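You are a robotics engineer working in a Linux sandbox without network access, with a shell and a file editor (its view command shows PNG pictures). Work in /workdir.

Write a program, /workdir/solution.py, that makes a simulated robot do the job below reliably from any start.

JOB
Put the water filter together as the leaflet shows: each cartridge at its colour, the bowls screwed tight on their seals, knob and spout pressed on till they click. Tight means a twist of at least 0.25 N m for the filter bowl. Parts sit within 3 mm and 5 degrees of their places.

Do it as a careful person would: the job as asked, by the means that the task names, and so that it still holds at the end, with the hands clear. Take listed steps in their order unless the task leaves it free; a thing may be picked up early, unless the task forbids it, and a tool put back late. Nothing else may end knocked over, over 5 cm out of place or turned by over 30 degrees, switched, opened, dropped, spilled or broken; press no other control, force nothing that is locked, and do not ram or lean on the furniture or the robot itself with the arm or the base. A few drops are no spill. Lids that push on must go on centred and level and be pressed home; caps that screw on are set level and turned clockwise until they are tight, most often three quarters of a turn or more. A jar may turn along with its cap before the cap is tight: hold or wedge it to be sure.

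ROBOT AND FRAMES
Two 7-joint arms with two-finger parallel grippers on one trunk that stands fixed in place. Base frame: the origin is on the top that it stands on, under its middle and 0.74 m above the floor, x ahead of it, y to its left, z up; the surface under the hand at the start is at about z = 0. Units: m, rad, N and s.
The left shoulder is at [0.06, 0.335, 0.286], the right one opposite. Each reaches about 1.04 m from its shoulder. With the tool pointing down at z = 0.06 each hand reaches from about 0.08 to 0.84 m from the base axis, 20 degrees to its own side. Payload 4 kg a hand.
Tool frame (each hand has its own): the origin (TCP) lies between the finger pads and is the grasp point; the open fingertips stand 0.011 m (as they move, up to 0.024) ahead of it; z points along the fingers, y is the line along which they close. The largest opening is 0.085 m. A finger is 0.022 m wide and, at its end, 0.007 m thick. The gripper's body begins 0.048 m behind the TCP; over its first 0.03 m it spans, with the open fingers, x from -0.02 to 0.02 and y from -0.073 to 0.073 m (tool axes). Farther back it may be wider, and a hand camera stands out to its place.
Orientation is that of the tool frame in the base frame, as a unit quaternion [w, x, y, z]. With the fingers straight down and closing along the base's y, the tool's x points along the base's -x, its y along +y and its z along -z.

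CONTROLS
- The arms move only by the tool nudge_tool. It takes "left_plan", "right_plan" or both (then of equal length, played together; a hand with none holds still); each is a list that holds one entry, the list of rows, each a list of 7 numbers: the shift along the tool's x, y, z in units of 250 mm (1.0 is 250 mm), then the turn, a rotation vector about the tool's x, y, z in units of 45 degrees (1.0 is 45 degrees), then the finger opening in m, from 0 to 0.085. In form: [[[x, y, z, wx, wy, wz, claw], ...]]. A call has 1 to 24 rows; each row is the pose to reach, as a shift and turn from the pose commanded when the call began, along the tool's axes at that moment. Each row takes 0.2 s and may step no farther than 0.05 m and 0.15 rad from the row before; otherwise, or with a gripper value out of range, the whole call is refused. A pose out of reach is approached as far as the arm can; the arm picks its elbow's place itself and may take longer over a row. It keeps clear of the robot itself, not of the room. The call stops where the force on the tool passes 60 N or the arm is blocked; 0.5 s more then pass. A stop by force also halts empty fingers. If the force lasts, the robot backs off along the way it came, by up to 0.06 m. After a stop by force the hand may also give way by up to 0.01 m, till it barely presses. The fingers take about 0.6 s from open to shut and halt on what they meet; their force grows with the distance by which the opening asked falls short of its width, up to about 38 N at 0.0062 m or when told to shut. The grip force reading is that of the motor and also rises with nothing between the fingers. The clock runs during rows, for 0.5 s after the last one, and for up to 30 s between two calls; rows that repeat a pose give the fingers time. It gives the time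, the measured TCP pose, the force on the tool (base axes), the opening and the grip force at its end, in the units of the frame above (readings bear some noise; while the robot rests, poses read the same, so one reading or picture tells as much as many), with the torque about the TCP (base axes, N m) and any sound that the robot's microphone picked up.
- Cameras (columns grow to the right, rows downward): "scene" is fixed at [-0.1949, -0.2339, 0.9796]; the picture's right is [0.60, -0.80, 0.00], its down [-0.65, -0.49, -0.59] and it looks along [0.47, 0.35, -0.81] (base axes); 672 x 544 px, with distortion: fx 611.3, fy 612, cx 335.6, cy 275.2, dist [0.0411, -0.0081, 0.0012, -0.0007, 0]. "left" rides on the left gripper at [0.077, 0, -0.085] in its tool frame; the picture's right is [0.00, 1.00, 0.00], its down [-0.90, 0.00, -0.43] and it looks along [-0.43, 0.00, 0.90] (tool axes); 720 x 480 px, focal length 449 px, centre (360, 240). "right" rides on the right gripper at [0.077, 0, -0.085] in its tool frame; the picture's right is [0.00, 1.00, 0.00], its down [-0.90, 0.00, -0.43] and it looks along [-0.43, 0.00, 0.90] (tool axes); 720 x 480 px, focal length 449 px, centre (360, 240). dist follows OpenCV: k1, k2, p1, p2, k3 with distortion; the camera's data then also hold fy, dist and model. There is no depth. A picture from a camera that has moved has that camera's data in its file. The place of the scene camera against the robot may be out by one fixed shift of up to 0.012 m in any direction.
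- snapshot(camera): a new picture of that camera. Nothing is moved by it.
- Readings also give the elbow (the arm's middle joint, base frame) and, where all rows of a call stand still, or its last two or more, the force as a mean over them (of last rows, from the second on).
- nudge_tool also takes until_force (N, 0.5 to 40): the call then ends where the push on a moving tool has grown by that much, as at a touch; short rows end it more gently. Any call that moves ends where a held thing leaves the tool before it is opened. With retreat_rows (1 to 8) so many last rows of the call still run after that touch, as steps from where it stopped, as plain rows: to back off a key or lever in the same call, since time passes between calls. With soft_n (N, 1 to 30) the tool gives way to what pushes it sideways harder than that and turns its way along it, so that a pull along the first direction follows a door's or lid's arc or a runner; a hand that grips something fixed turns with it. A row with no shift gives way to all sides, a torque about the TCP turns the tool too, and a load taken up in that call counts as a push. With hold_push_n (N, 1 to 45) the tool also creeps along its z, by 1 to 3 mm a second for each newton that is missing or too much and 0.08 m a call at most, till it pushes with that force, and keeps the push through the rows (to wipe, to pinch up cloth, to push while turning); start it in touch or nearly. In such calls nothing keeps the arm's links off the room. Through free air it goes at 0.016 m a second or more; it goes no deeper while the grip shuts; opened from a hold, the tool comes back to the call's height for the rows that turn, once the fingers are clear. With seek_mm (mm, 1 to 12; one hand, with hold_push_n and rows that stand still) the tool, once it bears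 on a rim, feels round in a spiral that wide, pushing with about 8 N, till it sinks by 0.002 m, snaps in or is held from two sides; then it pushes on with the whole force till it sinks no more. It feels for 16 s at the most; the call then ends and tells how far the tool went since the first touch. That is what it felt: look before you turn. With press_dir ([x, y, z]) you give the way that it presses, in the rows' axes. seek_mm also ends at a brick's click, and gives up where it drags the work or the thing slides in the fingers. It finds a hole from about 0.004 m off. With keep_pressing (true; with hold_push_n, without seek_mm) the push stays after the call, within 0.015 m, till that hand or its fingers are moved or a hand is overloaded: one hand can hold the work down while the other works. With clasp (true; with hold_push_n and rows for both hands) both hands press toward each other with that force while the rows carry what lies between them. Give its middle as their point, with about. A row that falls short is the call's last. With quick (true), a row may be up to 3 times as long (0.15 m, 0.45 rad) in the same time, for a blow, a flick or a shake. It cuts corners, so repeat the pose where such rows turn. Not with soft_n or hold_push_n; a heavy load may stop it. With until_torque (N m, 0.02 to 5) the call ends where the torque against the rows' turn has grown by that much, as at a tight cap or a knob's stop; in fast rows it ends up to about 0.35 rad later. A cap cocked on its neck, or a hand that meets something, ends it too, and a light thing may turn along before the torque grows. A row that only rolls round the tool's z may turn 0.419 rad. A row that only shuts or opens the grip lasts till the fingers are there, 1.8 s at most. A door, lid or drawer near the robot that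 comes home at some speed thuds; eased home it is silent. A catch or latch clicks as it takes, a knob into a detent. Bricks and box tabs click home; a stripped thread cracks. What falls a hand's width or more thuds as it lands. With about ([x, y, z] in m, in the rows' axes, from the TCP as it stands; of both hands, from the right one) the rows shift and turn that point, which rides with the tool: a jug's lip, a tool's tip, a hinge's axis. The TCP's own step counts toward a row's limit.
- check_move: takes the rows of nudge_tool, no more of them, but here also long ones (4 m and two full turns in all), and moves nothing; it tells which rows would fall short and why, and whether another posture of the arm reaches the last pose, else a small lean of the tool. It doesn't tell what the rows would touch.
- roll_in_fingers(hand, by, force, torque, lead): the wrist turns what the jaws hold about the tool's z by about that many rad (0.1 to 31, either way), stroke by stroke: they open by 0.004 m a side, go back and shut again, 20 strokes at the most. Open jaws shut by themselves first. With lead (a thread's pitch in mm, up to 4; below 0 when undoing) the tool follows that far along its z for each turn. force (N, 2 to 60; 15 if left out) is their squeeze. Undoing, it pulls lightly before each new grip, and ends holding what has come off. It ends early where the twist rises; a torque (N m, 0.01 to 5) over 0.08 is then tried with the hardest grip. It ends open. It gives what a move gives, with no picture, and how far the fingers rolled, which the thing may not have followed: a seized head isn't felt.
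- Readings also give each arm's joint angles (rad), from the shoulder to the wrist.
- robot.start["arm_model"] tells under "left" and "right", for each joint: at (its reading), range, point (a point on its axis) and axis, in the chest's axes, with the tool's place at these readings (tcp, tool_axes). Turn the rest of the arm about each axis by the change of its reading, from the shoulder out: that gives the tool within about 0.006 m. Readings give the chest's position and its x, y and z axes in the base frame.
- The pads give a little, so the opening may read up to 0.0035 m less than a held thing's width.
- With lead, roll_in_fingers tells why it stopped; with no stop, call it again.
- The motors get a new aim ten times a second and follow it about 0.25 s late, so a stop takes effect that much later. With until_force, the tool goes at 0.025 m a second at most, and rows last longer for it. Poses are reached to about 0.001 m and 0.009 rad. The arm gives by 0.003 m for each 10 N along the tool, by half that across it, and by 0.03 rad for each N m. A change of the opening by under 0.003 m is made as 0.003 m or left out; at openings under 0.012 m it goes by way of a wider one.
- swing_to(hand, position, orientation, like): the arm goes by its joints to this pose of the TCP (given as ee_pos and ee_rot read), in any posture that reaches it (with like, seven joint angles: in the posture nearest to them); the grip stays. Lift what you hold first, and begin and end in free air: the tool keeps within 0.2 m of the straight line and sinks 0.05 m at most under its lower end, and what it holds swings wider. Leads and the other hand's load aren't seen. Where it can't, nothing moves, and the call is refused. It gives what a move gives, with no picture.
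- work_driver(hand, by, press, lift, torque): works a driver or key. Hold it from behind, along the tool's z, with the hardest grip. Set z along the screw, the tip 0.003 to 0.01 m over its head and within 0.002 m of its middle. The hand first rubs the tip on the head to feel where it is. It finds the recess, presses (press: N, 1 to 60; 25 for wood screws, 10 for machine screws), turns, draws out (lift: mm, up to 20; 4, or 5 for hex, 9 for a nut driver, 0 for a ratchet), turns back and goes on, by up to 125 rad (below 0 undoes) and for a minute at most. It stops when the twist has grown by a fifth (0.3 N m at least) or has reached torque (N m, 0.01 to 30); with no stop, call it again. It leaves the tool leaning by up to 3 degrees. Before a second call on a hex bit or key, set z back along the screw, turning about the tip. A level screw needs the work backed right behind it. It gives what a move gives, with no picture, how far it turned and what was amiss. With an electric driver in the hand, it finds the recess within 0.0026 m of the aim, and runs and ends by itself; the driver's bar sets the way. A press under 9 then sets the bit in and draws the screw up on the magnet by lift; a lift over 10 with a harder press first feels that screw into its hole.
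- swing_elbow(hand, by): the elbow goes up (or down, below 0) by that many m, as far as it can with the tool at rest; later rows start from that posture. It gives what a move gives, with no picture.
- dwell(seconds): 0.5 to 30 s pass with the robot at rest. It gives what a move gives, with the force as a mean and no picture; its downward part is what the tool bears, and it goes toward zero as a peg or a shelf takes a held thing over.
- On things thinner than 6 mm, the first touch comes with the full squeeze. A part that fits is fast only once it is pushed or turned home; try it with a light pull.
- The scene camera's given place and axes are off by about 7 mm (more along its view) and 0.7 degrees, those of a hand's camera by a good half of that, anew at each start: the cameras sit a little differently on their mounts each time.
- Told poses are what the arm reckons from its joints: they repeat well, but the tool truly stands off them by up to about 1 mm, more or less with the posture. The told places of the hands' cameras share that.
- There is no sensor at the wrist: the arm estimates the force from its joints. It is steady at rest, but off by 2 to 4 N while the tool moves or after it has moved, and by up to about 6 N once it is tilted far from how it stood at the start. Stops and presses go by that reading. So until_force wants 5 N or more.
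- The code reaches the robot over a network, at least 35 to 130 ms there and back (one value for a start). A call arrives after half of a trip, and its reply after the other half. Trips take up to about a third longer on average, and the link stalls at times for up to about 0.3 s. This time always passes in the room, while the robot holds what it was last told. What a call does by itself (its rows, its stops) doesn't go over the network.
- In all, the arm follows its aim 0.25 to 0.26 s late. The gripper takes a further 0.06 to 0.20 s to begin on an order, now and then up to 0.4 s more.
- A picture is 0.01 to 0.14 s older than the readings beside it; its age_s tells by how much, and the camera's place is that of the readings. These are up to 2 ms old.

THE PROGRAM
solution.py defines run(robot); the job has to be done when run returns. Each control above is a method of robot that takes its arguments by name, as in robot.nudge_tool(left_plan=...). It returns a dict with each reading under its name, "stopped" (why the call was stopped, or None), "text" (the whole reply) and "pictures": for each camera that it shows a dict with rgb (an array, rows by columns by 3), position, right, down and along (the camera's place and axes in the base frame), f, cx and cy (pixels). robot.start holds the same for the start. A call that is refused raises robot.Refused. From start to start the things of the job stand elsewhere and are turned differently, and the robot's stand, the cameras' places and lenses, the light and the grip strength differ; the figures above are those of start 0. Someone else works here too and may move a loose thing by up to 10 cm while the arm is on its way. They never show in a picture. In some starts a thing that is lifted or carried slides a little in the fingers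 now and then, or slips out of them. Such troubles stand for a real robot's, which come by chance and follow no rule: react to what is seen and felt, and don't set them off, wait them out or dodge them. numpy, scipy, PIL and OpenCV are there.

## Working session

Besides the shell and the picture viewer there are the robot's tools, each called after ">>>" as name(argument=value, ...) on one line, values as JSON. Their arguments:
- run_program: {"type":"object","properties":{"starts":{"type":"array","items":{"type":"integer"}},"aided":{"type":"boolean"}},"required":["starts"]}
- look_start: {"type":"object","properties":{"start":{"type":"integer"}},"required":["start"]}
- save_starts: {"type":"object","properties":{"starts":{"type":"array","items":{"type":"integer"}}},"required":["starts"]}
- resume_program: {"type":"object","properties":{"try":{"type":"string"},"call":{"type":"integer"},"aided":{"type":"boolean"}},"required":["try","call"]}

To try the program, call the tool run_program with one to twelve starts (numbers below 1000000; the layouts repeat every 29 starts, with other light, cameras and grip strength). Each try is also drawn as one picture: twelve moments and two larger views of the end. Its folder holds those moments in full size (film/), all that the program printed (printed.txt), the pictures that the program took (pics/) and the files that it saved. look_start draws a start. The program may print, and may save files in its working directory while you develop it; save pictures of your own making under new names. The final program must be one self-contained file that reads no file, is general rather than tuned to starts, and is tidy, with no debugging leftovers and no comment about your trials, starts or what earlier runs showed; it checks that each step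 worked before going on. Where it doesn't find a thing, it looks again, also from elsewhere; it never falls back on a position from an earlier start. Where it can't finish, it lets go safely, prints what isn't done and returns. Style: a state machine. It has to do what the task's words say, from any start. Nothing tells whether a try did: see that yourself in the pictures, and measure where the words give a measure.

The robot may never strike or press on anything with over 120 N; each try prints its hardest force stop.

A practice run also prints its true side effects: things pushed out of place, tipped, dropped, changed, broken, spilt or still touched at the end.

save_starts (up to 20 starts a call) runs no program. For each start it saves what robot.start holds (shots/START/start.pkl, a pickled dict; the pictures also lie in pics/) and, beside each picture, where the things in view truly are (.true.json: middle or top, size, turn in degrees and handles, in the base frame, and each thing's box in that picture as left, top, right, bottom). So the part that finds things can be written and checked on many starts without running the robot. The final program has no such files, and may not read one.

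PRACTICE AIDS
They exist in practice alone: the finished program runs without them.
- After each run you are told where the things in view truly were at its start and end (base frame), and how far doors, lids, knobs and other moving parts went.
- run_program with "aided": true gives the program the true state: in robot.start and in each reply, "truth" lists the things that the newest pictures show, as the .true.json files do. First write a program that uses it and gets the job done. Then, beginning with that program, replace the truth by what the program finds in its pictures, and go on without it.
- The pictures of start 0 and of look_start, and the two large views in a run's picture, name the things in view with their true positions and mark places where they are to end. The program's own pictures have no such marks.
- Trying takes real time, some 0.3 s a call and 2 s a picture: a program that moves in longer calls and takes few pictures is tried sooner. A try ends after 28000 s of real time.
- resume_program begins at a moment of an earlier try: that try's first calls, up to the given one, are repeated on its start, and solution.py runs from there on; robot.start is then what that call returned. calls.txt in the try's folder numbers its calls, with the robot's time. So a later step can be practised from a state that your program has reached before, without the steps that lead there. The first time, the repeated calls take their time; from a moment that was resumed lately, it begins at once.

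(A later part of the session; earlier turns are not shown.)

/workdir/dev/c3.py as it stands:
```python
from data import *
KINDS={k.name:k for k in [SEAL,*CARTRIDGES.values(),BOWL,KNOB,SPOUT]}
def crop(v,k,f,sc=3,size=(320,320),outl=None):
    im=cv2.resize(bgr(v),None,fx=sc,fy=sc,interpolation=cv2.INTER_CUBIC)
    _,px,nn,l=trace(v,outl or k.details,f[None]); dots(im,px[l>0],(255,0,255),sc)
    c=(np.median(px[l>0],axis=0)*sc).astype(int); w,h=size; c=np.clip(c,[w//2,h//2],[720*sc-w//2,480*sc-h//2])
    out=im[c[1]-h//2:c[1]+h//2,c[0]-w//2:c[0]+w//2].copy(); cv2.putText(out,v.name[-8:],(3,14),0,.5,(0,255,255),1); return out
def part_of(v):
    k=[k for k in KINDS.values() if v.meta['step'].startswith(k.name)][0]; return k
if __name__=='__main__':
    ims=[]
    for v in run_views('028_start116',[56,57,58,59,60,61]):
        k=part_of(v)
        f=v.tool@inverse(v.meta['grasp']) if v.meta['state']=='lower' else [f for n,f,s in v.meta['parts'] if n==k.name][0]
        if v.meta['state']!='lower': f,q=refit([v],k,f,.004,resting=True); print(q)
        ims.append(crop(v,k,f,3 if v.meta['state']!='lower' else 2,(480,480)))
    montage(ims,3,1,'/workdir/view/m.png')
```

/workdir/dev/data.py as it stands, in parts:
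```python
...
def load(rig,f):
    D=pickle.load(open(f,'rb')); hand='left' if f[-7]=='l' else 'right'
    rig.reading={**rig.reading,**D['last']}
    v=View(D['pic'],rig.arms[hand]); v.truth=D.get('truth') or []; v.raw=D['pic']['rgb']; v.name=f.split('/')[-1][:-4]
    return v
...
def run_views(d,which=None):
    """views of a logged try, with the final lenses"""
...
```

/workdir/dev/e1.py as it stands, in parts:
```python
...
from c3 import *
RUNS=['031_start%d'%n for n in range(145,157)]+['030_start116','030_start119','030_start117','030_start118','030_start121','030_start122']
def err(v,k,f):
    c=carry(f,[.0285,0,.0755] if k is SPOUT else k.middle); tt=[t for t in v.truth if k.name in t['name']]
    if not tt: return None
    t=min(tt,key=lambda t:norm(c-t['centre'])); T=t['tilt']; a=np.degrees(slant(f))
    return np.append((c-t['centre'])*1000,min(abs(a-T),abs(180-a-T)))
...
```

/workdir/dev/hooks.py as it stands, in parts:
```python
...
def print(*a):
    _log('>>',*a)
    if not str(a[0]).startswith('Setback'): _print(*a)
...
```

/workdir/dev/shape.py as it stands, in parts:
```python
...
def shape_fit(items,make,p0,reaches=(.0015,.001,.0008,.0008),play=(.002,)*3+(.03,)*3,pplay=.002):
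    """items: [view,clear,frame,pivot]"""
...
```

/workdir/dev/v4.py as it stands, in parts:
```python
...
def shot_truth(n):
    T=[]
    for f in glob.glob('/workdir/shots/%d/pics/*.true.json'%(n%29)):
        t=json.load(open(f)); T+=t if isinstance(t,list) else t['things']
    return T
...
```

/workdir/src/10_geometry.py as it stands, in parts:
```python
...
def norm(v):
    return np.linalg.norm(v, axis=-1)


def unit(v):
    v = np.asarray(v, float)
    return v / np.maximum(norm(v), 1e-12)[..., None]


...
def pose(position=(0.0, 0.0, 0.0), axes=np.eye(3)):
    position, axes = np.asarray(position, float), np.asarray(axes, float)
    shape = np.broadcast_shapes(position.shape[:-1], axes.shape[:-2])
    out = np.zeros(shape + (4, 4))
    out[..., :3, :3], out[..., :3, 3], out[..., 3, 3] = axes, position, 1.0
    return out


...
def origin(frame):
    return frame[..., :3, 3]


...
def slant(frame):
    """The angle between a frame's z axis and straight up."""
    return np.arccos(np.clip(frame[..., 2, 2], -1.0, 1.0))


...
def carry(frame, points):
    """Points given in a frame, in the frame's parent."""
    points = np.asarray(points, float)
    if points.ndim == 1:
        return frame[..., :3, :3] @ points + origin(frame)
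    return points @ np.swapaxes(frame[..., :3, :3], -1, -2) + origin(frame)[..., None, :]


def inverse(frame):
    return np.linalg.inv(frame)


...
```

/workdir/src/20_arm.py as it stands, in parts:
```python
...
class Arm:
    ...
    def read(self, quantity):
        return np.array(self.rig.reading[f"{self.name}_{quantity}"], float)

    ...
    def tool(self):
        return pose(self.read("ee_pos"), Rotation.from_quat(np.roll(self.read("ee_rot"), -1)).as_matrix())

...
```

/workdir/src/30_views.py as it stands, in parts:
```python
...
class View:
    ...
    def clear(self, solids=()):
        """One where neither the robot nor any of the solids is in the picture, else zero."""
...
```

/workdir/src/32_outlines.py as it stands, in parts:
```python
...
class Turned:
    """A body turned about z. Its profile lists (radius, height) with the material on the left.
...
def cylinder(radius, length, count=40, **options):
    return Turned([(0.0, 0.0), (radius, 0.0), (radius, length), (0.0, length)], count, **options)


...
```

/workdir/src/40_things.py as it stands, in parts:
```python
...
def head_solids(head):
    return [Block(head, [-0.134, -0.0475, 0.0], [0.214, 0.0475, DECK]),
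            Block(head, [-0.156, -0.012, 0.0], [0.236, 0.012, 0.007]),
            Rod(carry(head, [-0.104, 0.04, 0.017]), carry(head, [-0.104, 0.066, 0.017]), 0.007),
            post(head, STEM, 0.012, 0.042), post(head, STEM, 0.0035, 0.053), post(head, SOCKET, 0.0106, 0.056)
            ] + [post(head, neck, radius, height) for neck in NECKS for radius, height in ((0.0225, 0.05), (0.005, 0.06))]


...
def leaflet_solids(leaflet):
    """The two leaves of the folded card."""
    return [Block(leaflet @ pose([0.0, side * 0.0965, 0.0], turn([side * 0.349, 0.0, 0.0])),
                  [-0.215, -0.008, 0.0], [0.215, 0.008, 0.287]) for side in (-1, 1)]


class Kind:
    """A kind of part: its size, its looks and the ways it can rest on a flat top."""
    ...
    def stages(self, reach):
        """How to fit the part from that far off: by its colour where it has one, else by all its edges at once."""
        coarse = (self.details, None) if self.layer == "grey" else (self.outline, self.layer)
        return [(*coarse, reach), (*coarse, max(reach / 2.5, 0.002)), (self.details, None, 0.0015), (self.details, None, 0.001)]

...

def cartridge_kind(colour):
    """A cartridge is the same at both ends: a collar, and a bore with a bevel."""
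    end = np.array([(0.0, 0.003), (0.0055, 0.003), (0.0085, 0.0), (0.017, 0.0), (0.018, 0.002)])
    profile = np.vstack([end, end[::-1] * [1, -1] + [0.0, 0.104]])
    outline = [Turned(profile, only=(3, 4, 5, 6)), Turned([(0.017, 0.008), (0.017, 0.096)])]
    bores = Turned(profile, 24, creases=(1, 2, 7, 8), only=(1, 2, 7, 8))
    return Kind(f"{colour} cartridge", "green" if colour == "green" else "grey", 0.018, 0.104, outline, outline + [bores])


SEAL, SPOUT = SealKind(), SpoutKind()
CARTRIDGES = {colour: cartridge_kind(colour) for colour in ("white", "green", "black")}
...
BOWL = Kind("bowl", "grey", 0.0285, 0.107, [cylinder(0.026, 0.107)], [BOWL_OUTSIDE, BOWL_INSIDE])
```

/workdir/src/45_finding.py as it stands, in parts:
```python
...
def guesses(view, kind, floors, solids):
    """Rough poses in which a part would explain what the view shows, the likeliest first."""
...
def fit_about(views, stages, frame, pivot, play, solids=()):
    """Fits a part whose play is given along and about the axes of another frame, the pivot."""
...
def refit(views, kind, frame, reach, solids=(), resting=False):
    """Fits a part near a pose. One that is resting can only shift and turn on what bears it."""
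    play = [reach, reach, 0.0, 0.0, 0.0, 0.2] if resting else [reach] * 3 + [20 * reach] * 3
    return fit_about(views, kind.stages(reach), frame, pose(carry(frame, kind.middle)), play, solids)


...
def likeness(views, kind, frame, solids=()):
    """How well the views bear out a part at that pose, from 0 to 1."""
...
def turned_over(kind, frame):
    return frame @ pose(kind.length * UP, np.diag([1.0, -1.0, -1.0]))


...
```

View /workdir/view/m.png

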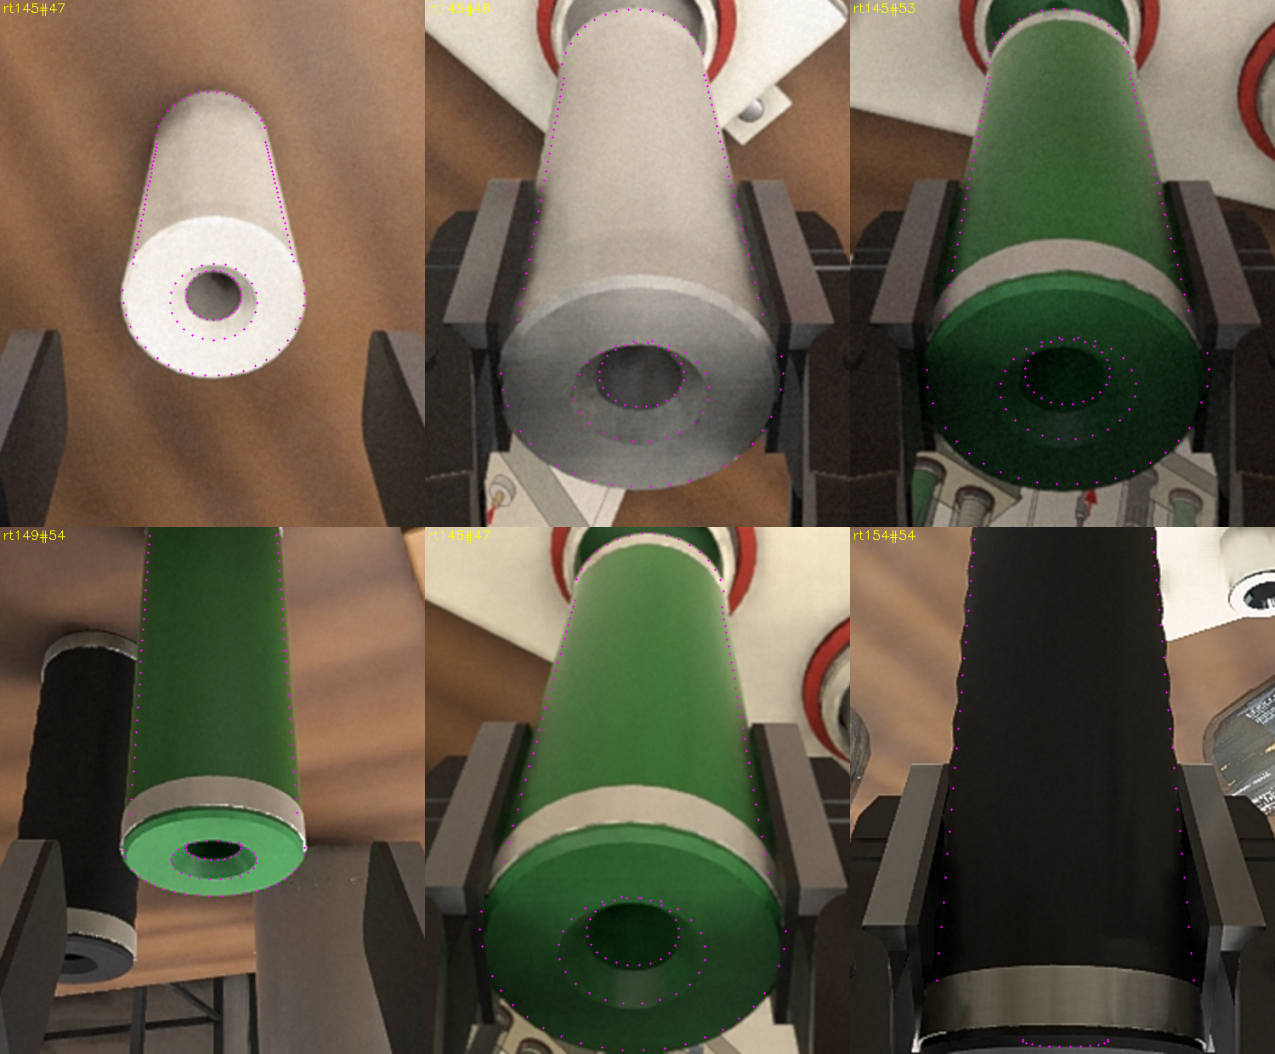

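```bash
cd /workdir && cat > dev/s5.py <<'E'
from shape import *
from e1 import err
def make(p):
    rb,d,rv,rc,z0,R,z1,r=p
    end=np.array([(0,d),(rb,d),(rv,0),(rc,0),(R,z0),(R,z1),(r,.02)]); pr=np.vstack([end,end[::-1]*[1,-1]+[0,.104]])
    return [Turned(pr,32,creases=(1,2,3,4,5,8,9,10,11,12))]
for col in ('white','green','black'):
  items=[]; k=CARTRIDGES[col]
  for n in (145,146,147,149,151,153,154,156):
    for v in run_views('031_start%d'%n,lambda x:x['step'] and x['step'].startswith(k.name) and x['state'] in('pick','lower')):
        f=v.tool@inverse(v.meta['grasp']) if v.meta['state']=='lower' else [f for n_,f,s in v.meta['parts'] if n_==k.name][0]
        e=err(v,k,f)
        if e is not None and norm(e[:3])<2: items.append([v,v.clear(),f,pose(k.middle)])
  p0=np.array([5.5,3,8.5,17,2,18,8.5,17.6])/1000; T=[it[2] for it in items]; print(col,len(items))
  import io,contextlib
  for rep in range(3):
    for it,t in zip(items,T): it[2]=fit_about([it[0]],[(make(p0),None,.0025),(make(p0),None,.001)],t,t@it[3],[.0007]*3+[.007]*3)[0]
    b=io.StringIO()
    with contextlib.redirect_stdout(b): p0,F=shape_fit(items,make,p0,(.0012,.0008,.0008),play=(.0003,)*3+(.004,)*3)
  print(b.getvalue().splitlines()[-1]); print(np.median([(carry(f,k.middle)-carry(t,k.middle))@unit(carry(t,k.middle)-origin(it[0].camera)) for t,f,it in zip(T,F,items)]))
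E
python dev/s5.py
```

```text
white 14
[ 5.48  3.05  8.36 17.04  1.08 17.98  6.14 17.89] share 0.78
-0.00032700907923401135
green 17
[ 5.51  3.04  8.36 17.02  1.75 18.13  8.58 17.77] share 0.87
-0.0003150104351545665
black 16
[ 5.52  3.03  8.37 16.97  1.8  17.88  8.72 17.56] share 0.85
-0.0003349959835379585
```

```bash
cd /workdir && python - <<'E'
p='src/40_things.py'; s=open(p).read()
a=s.index('def cartridge_kind'); b=s.index('SEAL, SPOUT =')
s=s[:a]+'''def cartridge_kind(colour):
    """A cartridge is the same at both ends: a bore with a bevel, and a white collar."""
    end = np.array([(0.0, 3.0), (5.5, 3.0), (8.4, 0.0), (17.0, 0.0), (18.0, 1.6), (18.0, 8.6), (17.7, 20.0)]) / 1000
    creases = (1, 2, 3, 10, 11, 12) + (() if colour == "white" else (4, 5, 8, 9))
    body = Turned(np.vstack([end, end[::-1] * [1, -1] + [0.0, 0.104]]), 32, creases)
    return Kind(f"{colour} cartridge", "green" if colour == "green" else "grey", 0.018, 0.104, [cylinder(0.0177, 0.104)], [body])


'''+s[b:]
s=s.replace('coarse = (self.details, None) if self.layer == "grey" else (self.outline, self.layer)','coarse = (self.outline, self.layer) if self.layer in ("red", "blue") else (self.details, None)')
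s=s.replace("by its colour where it has one, else","by its colour where it has only one, else")
open(p,'w').write(s)
E
python dev/e1.py cartridge pick lower;  python dev/e1.py knob pick lower; python dev/e1.py seal lower;  python dev/e1.py spout lower
```

```text
start146#41 white pick 0.38 [0.4 0.1 0.  0. ] [0.7 0.9 0.  0. ]
start149#46 white pick 0.36 [-0.6 -0.3  0.   0. ] [-1.  -0.2  0.   0. ]
start151#56 black pick 0.96 [0.2 0.8 0.  0. ] [2.6 1.5 0.  0. ]
pick before            n 32  |d| med 0.8 p90 1.8 max 2.3  tilt med 0.0 max 0.6
pick after             n 32  |d| med 0.9 p90 2.0 max 3.1  tilt med 0.0 max 0.6
lower before           n 29  |d| med 1.0 p90 2.2 max 6.2  tilt med 0.3 max 1.0
lower after            n 29  |d| med 1.1 p90 1.6 max 1.9  tilt med 0.3 max 0.8
pick before            n 9  |d| med 1.1 p90 1.6 max 2.6  tilt med 0.0 max 0.0
pick after             n 9  |d| med 1.2 p90 1.9 max 2.5  tilt med 0.0 max 0.0
lower before           n 9  |d| med 0.9 p90 1.5 max 2.1  tilt med 0.2 max 0.4
lower after            n 9  |d| med 1.1 p90 1.7 max 1.8  tilt med 0.7 max 1.0
start146#29 seal lower 0.00 [ 0.3 -0.  -3.3  2.8] [-0.6 -1.2 -2.6  1.3]
start147#27 seal lower 0.00 [ 0.4  0.5 -0.9  2. ] [ 1.3  0.6 -2.7  2.2]
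start149#34 seal lower 0.00 [ 1.  -0.8  0.   0.7] [ 0.6 -1.9 -2.   1. ]
start150#28 seal lower 0.00 [ 0.8  0.8 -0.7  0.7] [ 0.6 -0.6 -2.8  1.5]
start151#21 seal lower 0.00 [ 1.5  4.9 -0.3  5.1] [ 2.4  0.8 -2.9  2. ]
start151#31 seal lower 0.00 [ 1.1 -0.2 -2.7  1. ] [ 1.3 -1.2 -2.4  2. ]
start154#31 seal lower 0.00 [ 1.2  0.2 -0.6  0.3] [ 0.5 -0.8 -2.8  0.9]
lower before           n 26  |d| med 1.7 p90 2.8 max 5.2  tilt med 1.2 max 5.6
lower after            n 26  |d| med 2.1 p90 3.0 max 3.9  tilt med 1.7 max 2.3
start145#85 spout lower 0.00 [-3.  -1.8 -5.7  1.9] [-2.7 -1.3 -2.6  0.7]
start146#74 spout lower 0.00 [-0.6 -0.8 -3.2  1. ] [-1.2 -0.4 -7.1  2.1]
start147#91 spout lower 0.00 [-1.1  2.  -2.7  2.5] [-1.   0.9 -4.   0.1]
start154#80 spout lower 0.00 [-1.6 -2.5 -3.8  0.5] [-4.2 -1.7 -4.8  1.2]
start156#85 spout lower 0.00 [-1.4 -0.1 14.5  4.3] [1.3 0.6 2.5 0.7]
start156#97 spout lower 0.00 [ 1.5  0.3 -3.2  0.4] [ 0.1  0.5 -3.6  2.3]
start116#59 spout lower 0.00 [ 0.4  2.8 -3.6  2.6] [-3.5  2.8 -2.6  0.5]
start117#23 spout lower 0.00 [-3.1  0.2 -1.9  0.8] [-2.6  0.3 -7.4  1.3]
start121#23 spout lower 0.00 [-1.6  0.  -2.7  0.2] [-2.5 -0.4 -1.9  0.9]
start122#20 spout lower 0.00 [-1.2  1.9 -3.8  0.9] [-1.2  1.8 -4.2  0.1]
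lower before           n 13  |d| med 3.5 p90 6.4 max 14.6  tilt med 1.0 max 4.3
lower after            n 13  |d| med 4.0 p90 7.1 max 7.8  tilt med 0.9 max 2.9
```

```bash
cd /workdir && for n in 145 146 147 149 154 156; do echo -n "$n: "; awk '/snap_on/{p=1} p' runs/031_start$n/log.txt | awk '/push/{printf "%s@%s%s ",$3,$5,($0~/snap/?"*":"")} /feel short/{printf "f%s@%s ",$4,$6} /examine/{printf "| "} /sits/{printf "sits %s/%s/%s ",$4,$6,$7}'; echo; done; for n in 145 147 151; do echo -n "$n: "; grep -A7 " screw" runs/031_start$n/log.txt | grep -v swing | awk '/roll/{printf "r%s@%s%s ",$3,$(NF),($0~/twist/?"T":"")} /feel short/{printf "f%s@%s ",$4,$6} /screw/{printf "| "}'; echo; done; grep -h -B4 " screw" runs/031_start1*/log.txt | grep "feel short" | awk '{printf "%s ",$4-12}'; echo; grep -h sits runs/031_start1*/log.txt | awk '{print $4}' | sort | head -12 | tr '\n' ' '
```

```text
145: f9.9@92.8 12@91.3* | f0.5@133.4 f14.0@163.7 12@163.6 18@163.6 24@163.5 30@163.3 37@152.1 45@133.8* sits 0.77/1.2/1.2 
146: f9.6@92.2 12@92.0 18@92.0 24@91.9 30@91.8 37@91.0* | f1.6@137.2 f27.3@178.7 f30.2@178.1 f13.1@162.1 12@161.9 18@161.9 24@161.8 30@160.5* sits 0.71/1.3/1.1 
147: f9.6@91.9 12@91.7 18@91.6 24@90.6* | f0.3@137.3 f27.1@179.5 f15.0@166.7 12@166.7 18@166.3 24@166.2 30@166.0 37@153.9 45@133.6* sits 0.77/1.0/1.2 
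149: f9.6@92.8 12@92.7 18@92.6 24@92.5 30@92.5 37@91.3* | f0.5@137.5 f14.1@163.1 12@162.9 18@162.8 24@161.6* sits 0.77/0.9/0.6 
154: f9.6@92.3 12@92.0 18@91.9 24@91.1* | f0.9@134.6 f12.6@164.6 12@164.4 18@164.2 24@164.1 30@163.9 37@163.6 45@141.4 45@131.0* sits 0.77/1.6/1.5 
156: f8.6@92.0 12@91.8 18@91.7 24@91.6 30@90.9* | f1.1@132.9 f43.7@196.9 f41.1@196.6 f40.3@196.0 f20.9@140.2 | f1.2@25.8 f31.2@141.0 f21.9@127.5 | f0.6@161.1 f20.6@179.7 12@179.8 18@179.6 24@179.8 30@179.3 37@165.6 45@154.9 45@154.8 sits 0.25/2.7/2.2 sits 0.43/1.5/2.1 
145: | f1.2@136.9 r12.008@131.7 r6.807@128.9T f8.0@170.4 | f1.2@138.6 r12.008@134.7 r6.842@131.9T f8.1@170.9 | f1.0@138.3 r12.008@132.2 r6.318@128.9T f7.7@170.5 
147: | f0.8@136.5 r12.008@132.1 r6.772@130.4T f8.0@169.8 | f1.2@136.0 r12.008@131.1 r6.685@129.4T f7.9@169.8 | f0.7@136.8 r12.008@132.5 r6.981@129.1T f7.6@169.5 
151: | f0.5@136.6 r12.008@131.4 r6.737@128.5T f8.7@169.9 | f2.1@136.9 r12.008@133.9 r6.877@133.8T f7.6@170.0 | f1.1@136.9 r7.313@158.8 r7.994@153.0 r2.199@152.7T f7.5@169.9 
-0.6 0.1 -1.6 -1.3 -0.6 -5.4 2 1.7 0.1 -0.4 0.5 1.1 -2.7 -4.8 2.5 0.5 -5.3 -1.8 -2.2 0.1 -1.6 -1.3 
0.25 0.43 0.63 0.71 0.74 0.74 0.75 0.75 0.75 0.76 0.77 0.77 
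```

```bash
cd /workdir && cat > dev/e2.py <<'E'
from c3 import *
from v4 import shot_truth
R={}
for d in ['031_start%d'%n for n in range(145,157)]+['030_start116','030_start119','030_start118','030_start122']:
    vs=list(run_views(d,range(7))); M=pickle.load(open('/workdir/runs/%s/meta.pkl'%d,'rb')); x=M[min(len(M)-1,16)]
    S=head_solids(x['heads']['left'])+leaflet_solids(x['leaflet'])
    T={(t['name'],tuple(np.round(t['centre'],2))):t for t in shot_truth(int(d[9:]))+sum([v.truth for v in vs],[])}.values()
    for k in [CARTRIDGES['white'],CARTRIDGES['black'],BOWL]:
        tt=[t for t in T if k.name in t['name']]; best={}
        for v in vs:
            for g in itertools.islice(guesses(v,k,(0.,),S),8):
                c=[refit(vs,k,f,.008,S,resting=True) for f in ([g,turned_over(k,g)] if k is BOWL else [g])]
                f,q=max(c,key=lambda c:c[1]); L=likeness(vs,k,f,S); e=[norm(carry(f,k.middle)-t['centre']) for t in tt]
                key=int(np.argmin(e)) if min(e)<.012 else 'near' if min(e)<.06 else 'far'
                if key not in best or L+q>sum(best[key][:2]): best[key]=(L,q,min(e),(carry(f,k.middle)*1000).round().tolist(),round(np.degrees(slant(f))))
        for i,t in enumerate(tt):
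            b=best.get(i,(0,0,0)); R.setdefault((k.name,'true'),[]).append((round(b[0],2),round(b[1],2),d[9:],t['tilt']))
        for key in ('near','far'):
            if key in best: R.setdefault((k.name,key),[]).append((round(best[key][0],2),round(best[key][1],2),d[9:],*best[key][3:]))
for key,r in R.items():
    r.sort(key=lambda r:r[0]+r[1],reverse=key[1]!='true'); print(key,len(r),' '.join(str(x).replace(' ','').replace("'",'').replace('np.float64','') for x in r[:7 if key[1]=='true' else 4]))
E
time python dev/e2.py
```

```text
('white cartridge', 'true') 16 (0,0,154,0) (0.71,(0.64),155,0) (0.79,(0.73),153,0) (0.95,(0.62),149,0) (0.86,(0.73),152,0) (0.95,(0.66),146,0) (0.93,(0.69),148,0)
('white cartridge', 'near') 15 (0.55,(0.39),151,[320.0,495.0,18.0],90) (0.54,(0.38),148,[511.0,385.0,18.0],90) (0.52,(0.4),119,[517.0,379.0,18.0],90) (0.48,(0.44),156,[322.0,423.0,18.0],90)
('white cartridge', 'far') 16 (0.8,(0.82),156,[211.0,443.0,52.0],0) (0.49,(0.66),151,[508.0,-264.0,18.0],90) (0.5,(0.62),153,[368.0,-364.0,18.0],90) (0.4,(0.71),146,[23.0,-563.0,18.0],90)
('black cartridge', 'true') 16 (0.0,(0.87),156,0) (0.66,(0.64),152,0) (0.73,(0.66),149,0) (0.77,(0.67),155,0) (0.72,(0.84),116,0) (0.72,(0.87),145,0) (0.86,(0.77),118,0)
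('black cartridge', 'far') 16 (0.49,(0.46),147,[537.0,-116.0,18.0],90) (0.39,(0.48),146,[535.0,-97.0,18.0],90) (0.3,(0.56),153,[465.0,-223.0,18.0],90) (0.36,(0.47),149,[464.0,-369.0,18.0],90)
('bowl', 'true') 50 (0,0,148,0) (0.41,(0.58),152,90) (0.52,(0.74),150,90) (0.55,(0.73),152,90) (0.49,(0.8),148,0) (0.62,(0.68),152,90) (0.61,(0.71),151,90)
('bowl', 'near') 16 (0.56,(0.58),154,[169.0,-87.0,54.0],180) (0.44,(0.69),148,[126.0,1.0,29.0],90) (0.52,(0.59),155,[289.0,-79.0,28.0],90) (0.53,(0.56),145,[456.0,-245.0,29.0],90)
('bowl', 'far') 16 (0.44,(0.46),156,[289.0,-97.0,28.0],90) (0.35,(0.53),155,[295.0,-143.0,28.0],90) (0.5,(0.36),154,[283.0,395.0,54.0],180) (0.39,(0.45),152,[104.0,264.0,54.0],180)
('black cartridge', 'near') 14 (0.6,(0.44),119,[254.0,442.0,18.0],90) (0.6,(0.39),118,[265.0,461.0,18.0],90) (0.6,(0.36),147,[267.0,461.0,18.0],90) (0.55,(0.39),154,[264.0,419.0,18.0],90)
real	5m52.807s
user	11m10.291s
sys	0m1.409s
```

```bash
cd /workdir && wc -l src/* && ls dev && cat dev/build.sh && cat src/00_head* src/10_geometry*
```

```text
    11 src/00_head.py
   171 src/10_geometry.py
   366 src/20_arm.py
    84 src/30_views.py
   201 src/32_outlines.py
   134 src/40_things.py
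   208 src/45_finding.py
   111 src/50_scene.py
   147 src/55_plans.py
   488 src/60_job.py
  1921 total
base.py
build.sh
c1.py
c2.py
c3.py
c4.py
c5.py
c6.py
c7.py
c8.py
c9.py
col.py
d1.py
data.py
e1.py
e2.py
fake.py
geo0.py
hooks.py
k0.pkl
kin.py
ld.py
m1.py
montage.py
o_cap.py
o_cheat.py
o_ks.py
o_mix.py
o_noseal.py
o_s.py
p1.py
s1.py
s2.py
s3.py
s4.py
s5.py
sb.sh
shape.py
t1.py
t2.py
t3.py
t4.py
t5.py
t6.py
v1.py
v2.py
v3.py
v4.py
x_common.py
x_knob_ok.py
x_run.py
x_seal_ok.py
x_swing.py
xb.sh
cd /workdir; if [ "$1" = final ]; then cat src/[0-9]*.py > solution.py; else cat src/[0-9]*.py dev/hooks.py $1 > solution.py; fi; python -c "import ast;ast.parse(open('solution.py').read())"; python -m pyflakes solution.py 2>/dev/null | head
"""Puts the water filter together: seals, cartridges, bowls, knob and spout, in the leaflet's order."""

import itertools
import math

import cv2
import numpy as np
from scipy.interpolate import CubicSpline
from scipy.ndimage import gaussian_filter1d
from scipy.spatial.transform import Rotation

# ---------------------------------------------------------------- geometry
# Poses are 4 x 4 matrices. Every helper takes stacks of its arguments too.

UP = np.array([0.0, 0.0, 1.0])
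DOWNWARD = np.diag([-1.0, 1.0, -1.0])
HANDS = ("left", "right")


class Setback(Exception):
    """A step did not work as planned; the job looks again and goes on."""


class Slip(Setback):
    """The held part has left the hand."""


def ramp(value, low, high):
    return np.clip((value - low) / (high - low), 0.0, 1.0)


def norm(v):
    return np.linalg.norm(v, axis=-1)


def unit(v):
    v = np.asarray(v, float)
    return v / np.maximum(norm(v), 1e-12)[..., None]


def wrap(angle):
    return (angle + np.pi) % (2 * np.pi) - np.pi


def turn(vector):
    vector = np.asarray(vector, float)
    flat = Rotation.from_rotvec(vector.reshape(-1, 3)).as_matrix()
    return flat.reshape(vector.shape[:-1] + (3, 3))


def turn_vector(matrix):
    flat = Rotation.from_matrix(matrix.reshape(-1, 3, 3)).as_rotvec()
    return flat.reshape(matrix.shape[:-2] + (3,))


def spin(angle):
    return turn(np.multiply.outer(angle, UP))


def lean(angle):
    return turn(np.multiply.outer(angle, [0.0, 1.0, 0.0]))


def least_turn(a, b):
    """The smallest rotation vector that takes direction a to direction b."""
    cross = np.cross(a, b)
    angle = np.arctan2(norm(cross), np.sum(a * b, axis=-1))
    return unit(cross + [0.0, 1e-11, 0.0]) * angle[..., None]


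def pose(position=(0.0, 0.0, 0.0), axes=np.eye(3)):
    position, axes = np.asarray(position, float), np.asarray(axes, float)
    shape = np.broadcast_shapes(position.shape[:-1], axes.shape[:-2])
    out = np.zeros(shape + (4, 4))
    out[..., :3, :3], out[..., :3, 3], out[..., 3, 3] = axes, position, 1.0
    return out


def along(position, direction):
    """A pose whose z axis points in the direction."""
    return pose(position, turn(least_turn(UP, unit(direction))))


def origin(frame):
    return frame[..., :3, 3]


def axis(frame, index=2):
    return frame[..., :3, index]


def heading(vector):
    return np.arctan2(vector[..., 1], vector[..., 0])


def slant(frame):
    """The angle between a frame's z axis and straight up."""
    return np.arccos(np.clip(frame[..., 2, 2], -1.0, 1.0))


def shifted(frame, shift):
    return pose(origin(frame) + shift, frame[..., :3, :3])


def raised(frame, height):
    return shifted(frame, np.multiply.outer(height, UP))


def carry(frame, points):
    """Points given in a frame, in the frame's parent."""
    points = np.asarray(points, float)
    if points.ndim == 1:
        return frame[..., :3, :3] @ points + origin(frame)
    return points @ np.swapaxes(frame[..., :3, :3], -1, -2) + origin(frame)[..., None, :]


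def inverse(frame):
    return np.linalg.inv(frame)


def between(a, b, share):
    """Poses on the straight way from a to b."""
    share = np.asarray(share, float)[..., None]
    twist = turn_vector(np.swapaxes(a[..., :3, :3], -1, -2) @ b[..., :3, :3])
    return pose(origin(a) + share * (origin(b) - origin(a)), a[..., :3, :3] @ turn(share * twist))


def apart(a, b):
    """The distance and the angle between two poses."""
    relative = inverse(a) @ b
    return norm(origin(relative)), norm(turn_vector(relative[..., :3, :3]))


class Rod:
    """A solid cylinder."""

    def __init__(self, a, b, radius):
        a, b = np.asarray(a, float), np.asarray(b, float)
        self.middle, self.axis, self.half, self.radius = (a + b) / 2, unit(b - a), norm(b - a) / 2, radius
        self.bound = math.hypot(self.half, radius)

    def distance(self, points):
        offset = points - self.middle
        height = offset @ self.axis
        side = np.sqrt(np.maximum(np.einsum("...i,...i", offset, offset) - height ** 2, 0.0)) - self.radius
        end = np.abs(height) - self.half
        return np.hypot(np.maximum(side, 0.0), np.maximum(end, 0.0)) + np.minimum(np.maximum(side, end), 0.0)

    def corners(self):
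        ring = self.radius * axis(spin(np.arange(16) * np.pi / 8), 0)
        return carry(along(self.middle, self.axis), np.vstack([ring - self.half * UP, ring + self.half * UP]))


class Block:
    """A solid box between two corners given in a frame."""

    def __init__(self, frame, low, high):
        low, high = np.asarray(low, float), np.asarray(high, float)
        self.middle, self.axes, self.half = carry(frame, (low + high) / 2), frame[:3, :3], (high - low) / 2
        self.bound = norm(self.half)

    def distance(self, points):
        over = np.abs((points - self.middle) @ self.axes) - self.half
        return norm(np.maximum(over, 0.0)) + np.minimum(over.max(axis=-1), 0.0)

    def corners(self):
        return self.middle + (np.array(list(itertools.product((-1, 1), repeat=3))) * self.half) @ self.axes.T


def clearance(centres, radii, solids, care=0.06):
    """The least gap between sets of balls (..., n, 3) and the solids, counted up to care."""
    flat = centres.reshape(-1, 3)
    sizes = np.broadcast_to(radii, centres.shape[:-1]).ravel()
    gap = np.full(len(flat), care)
    square = np.einsum("ij,ij->i", flat, flat)
    for solid in solids:
        reach = solid.bound + care + sizes
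        near = np.flatnonzero(square - 2 * flat @ solid.middle + solid.middle @ solid.middle < reach * reach)
        gap[near] = np.minimum(gap[near], solid.distance(flat[near]) - sizes[near])
    return gap.reshape(centres.shape[:-1]).min(axis=-1, initial=care)
```

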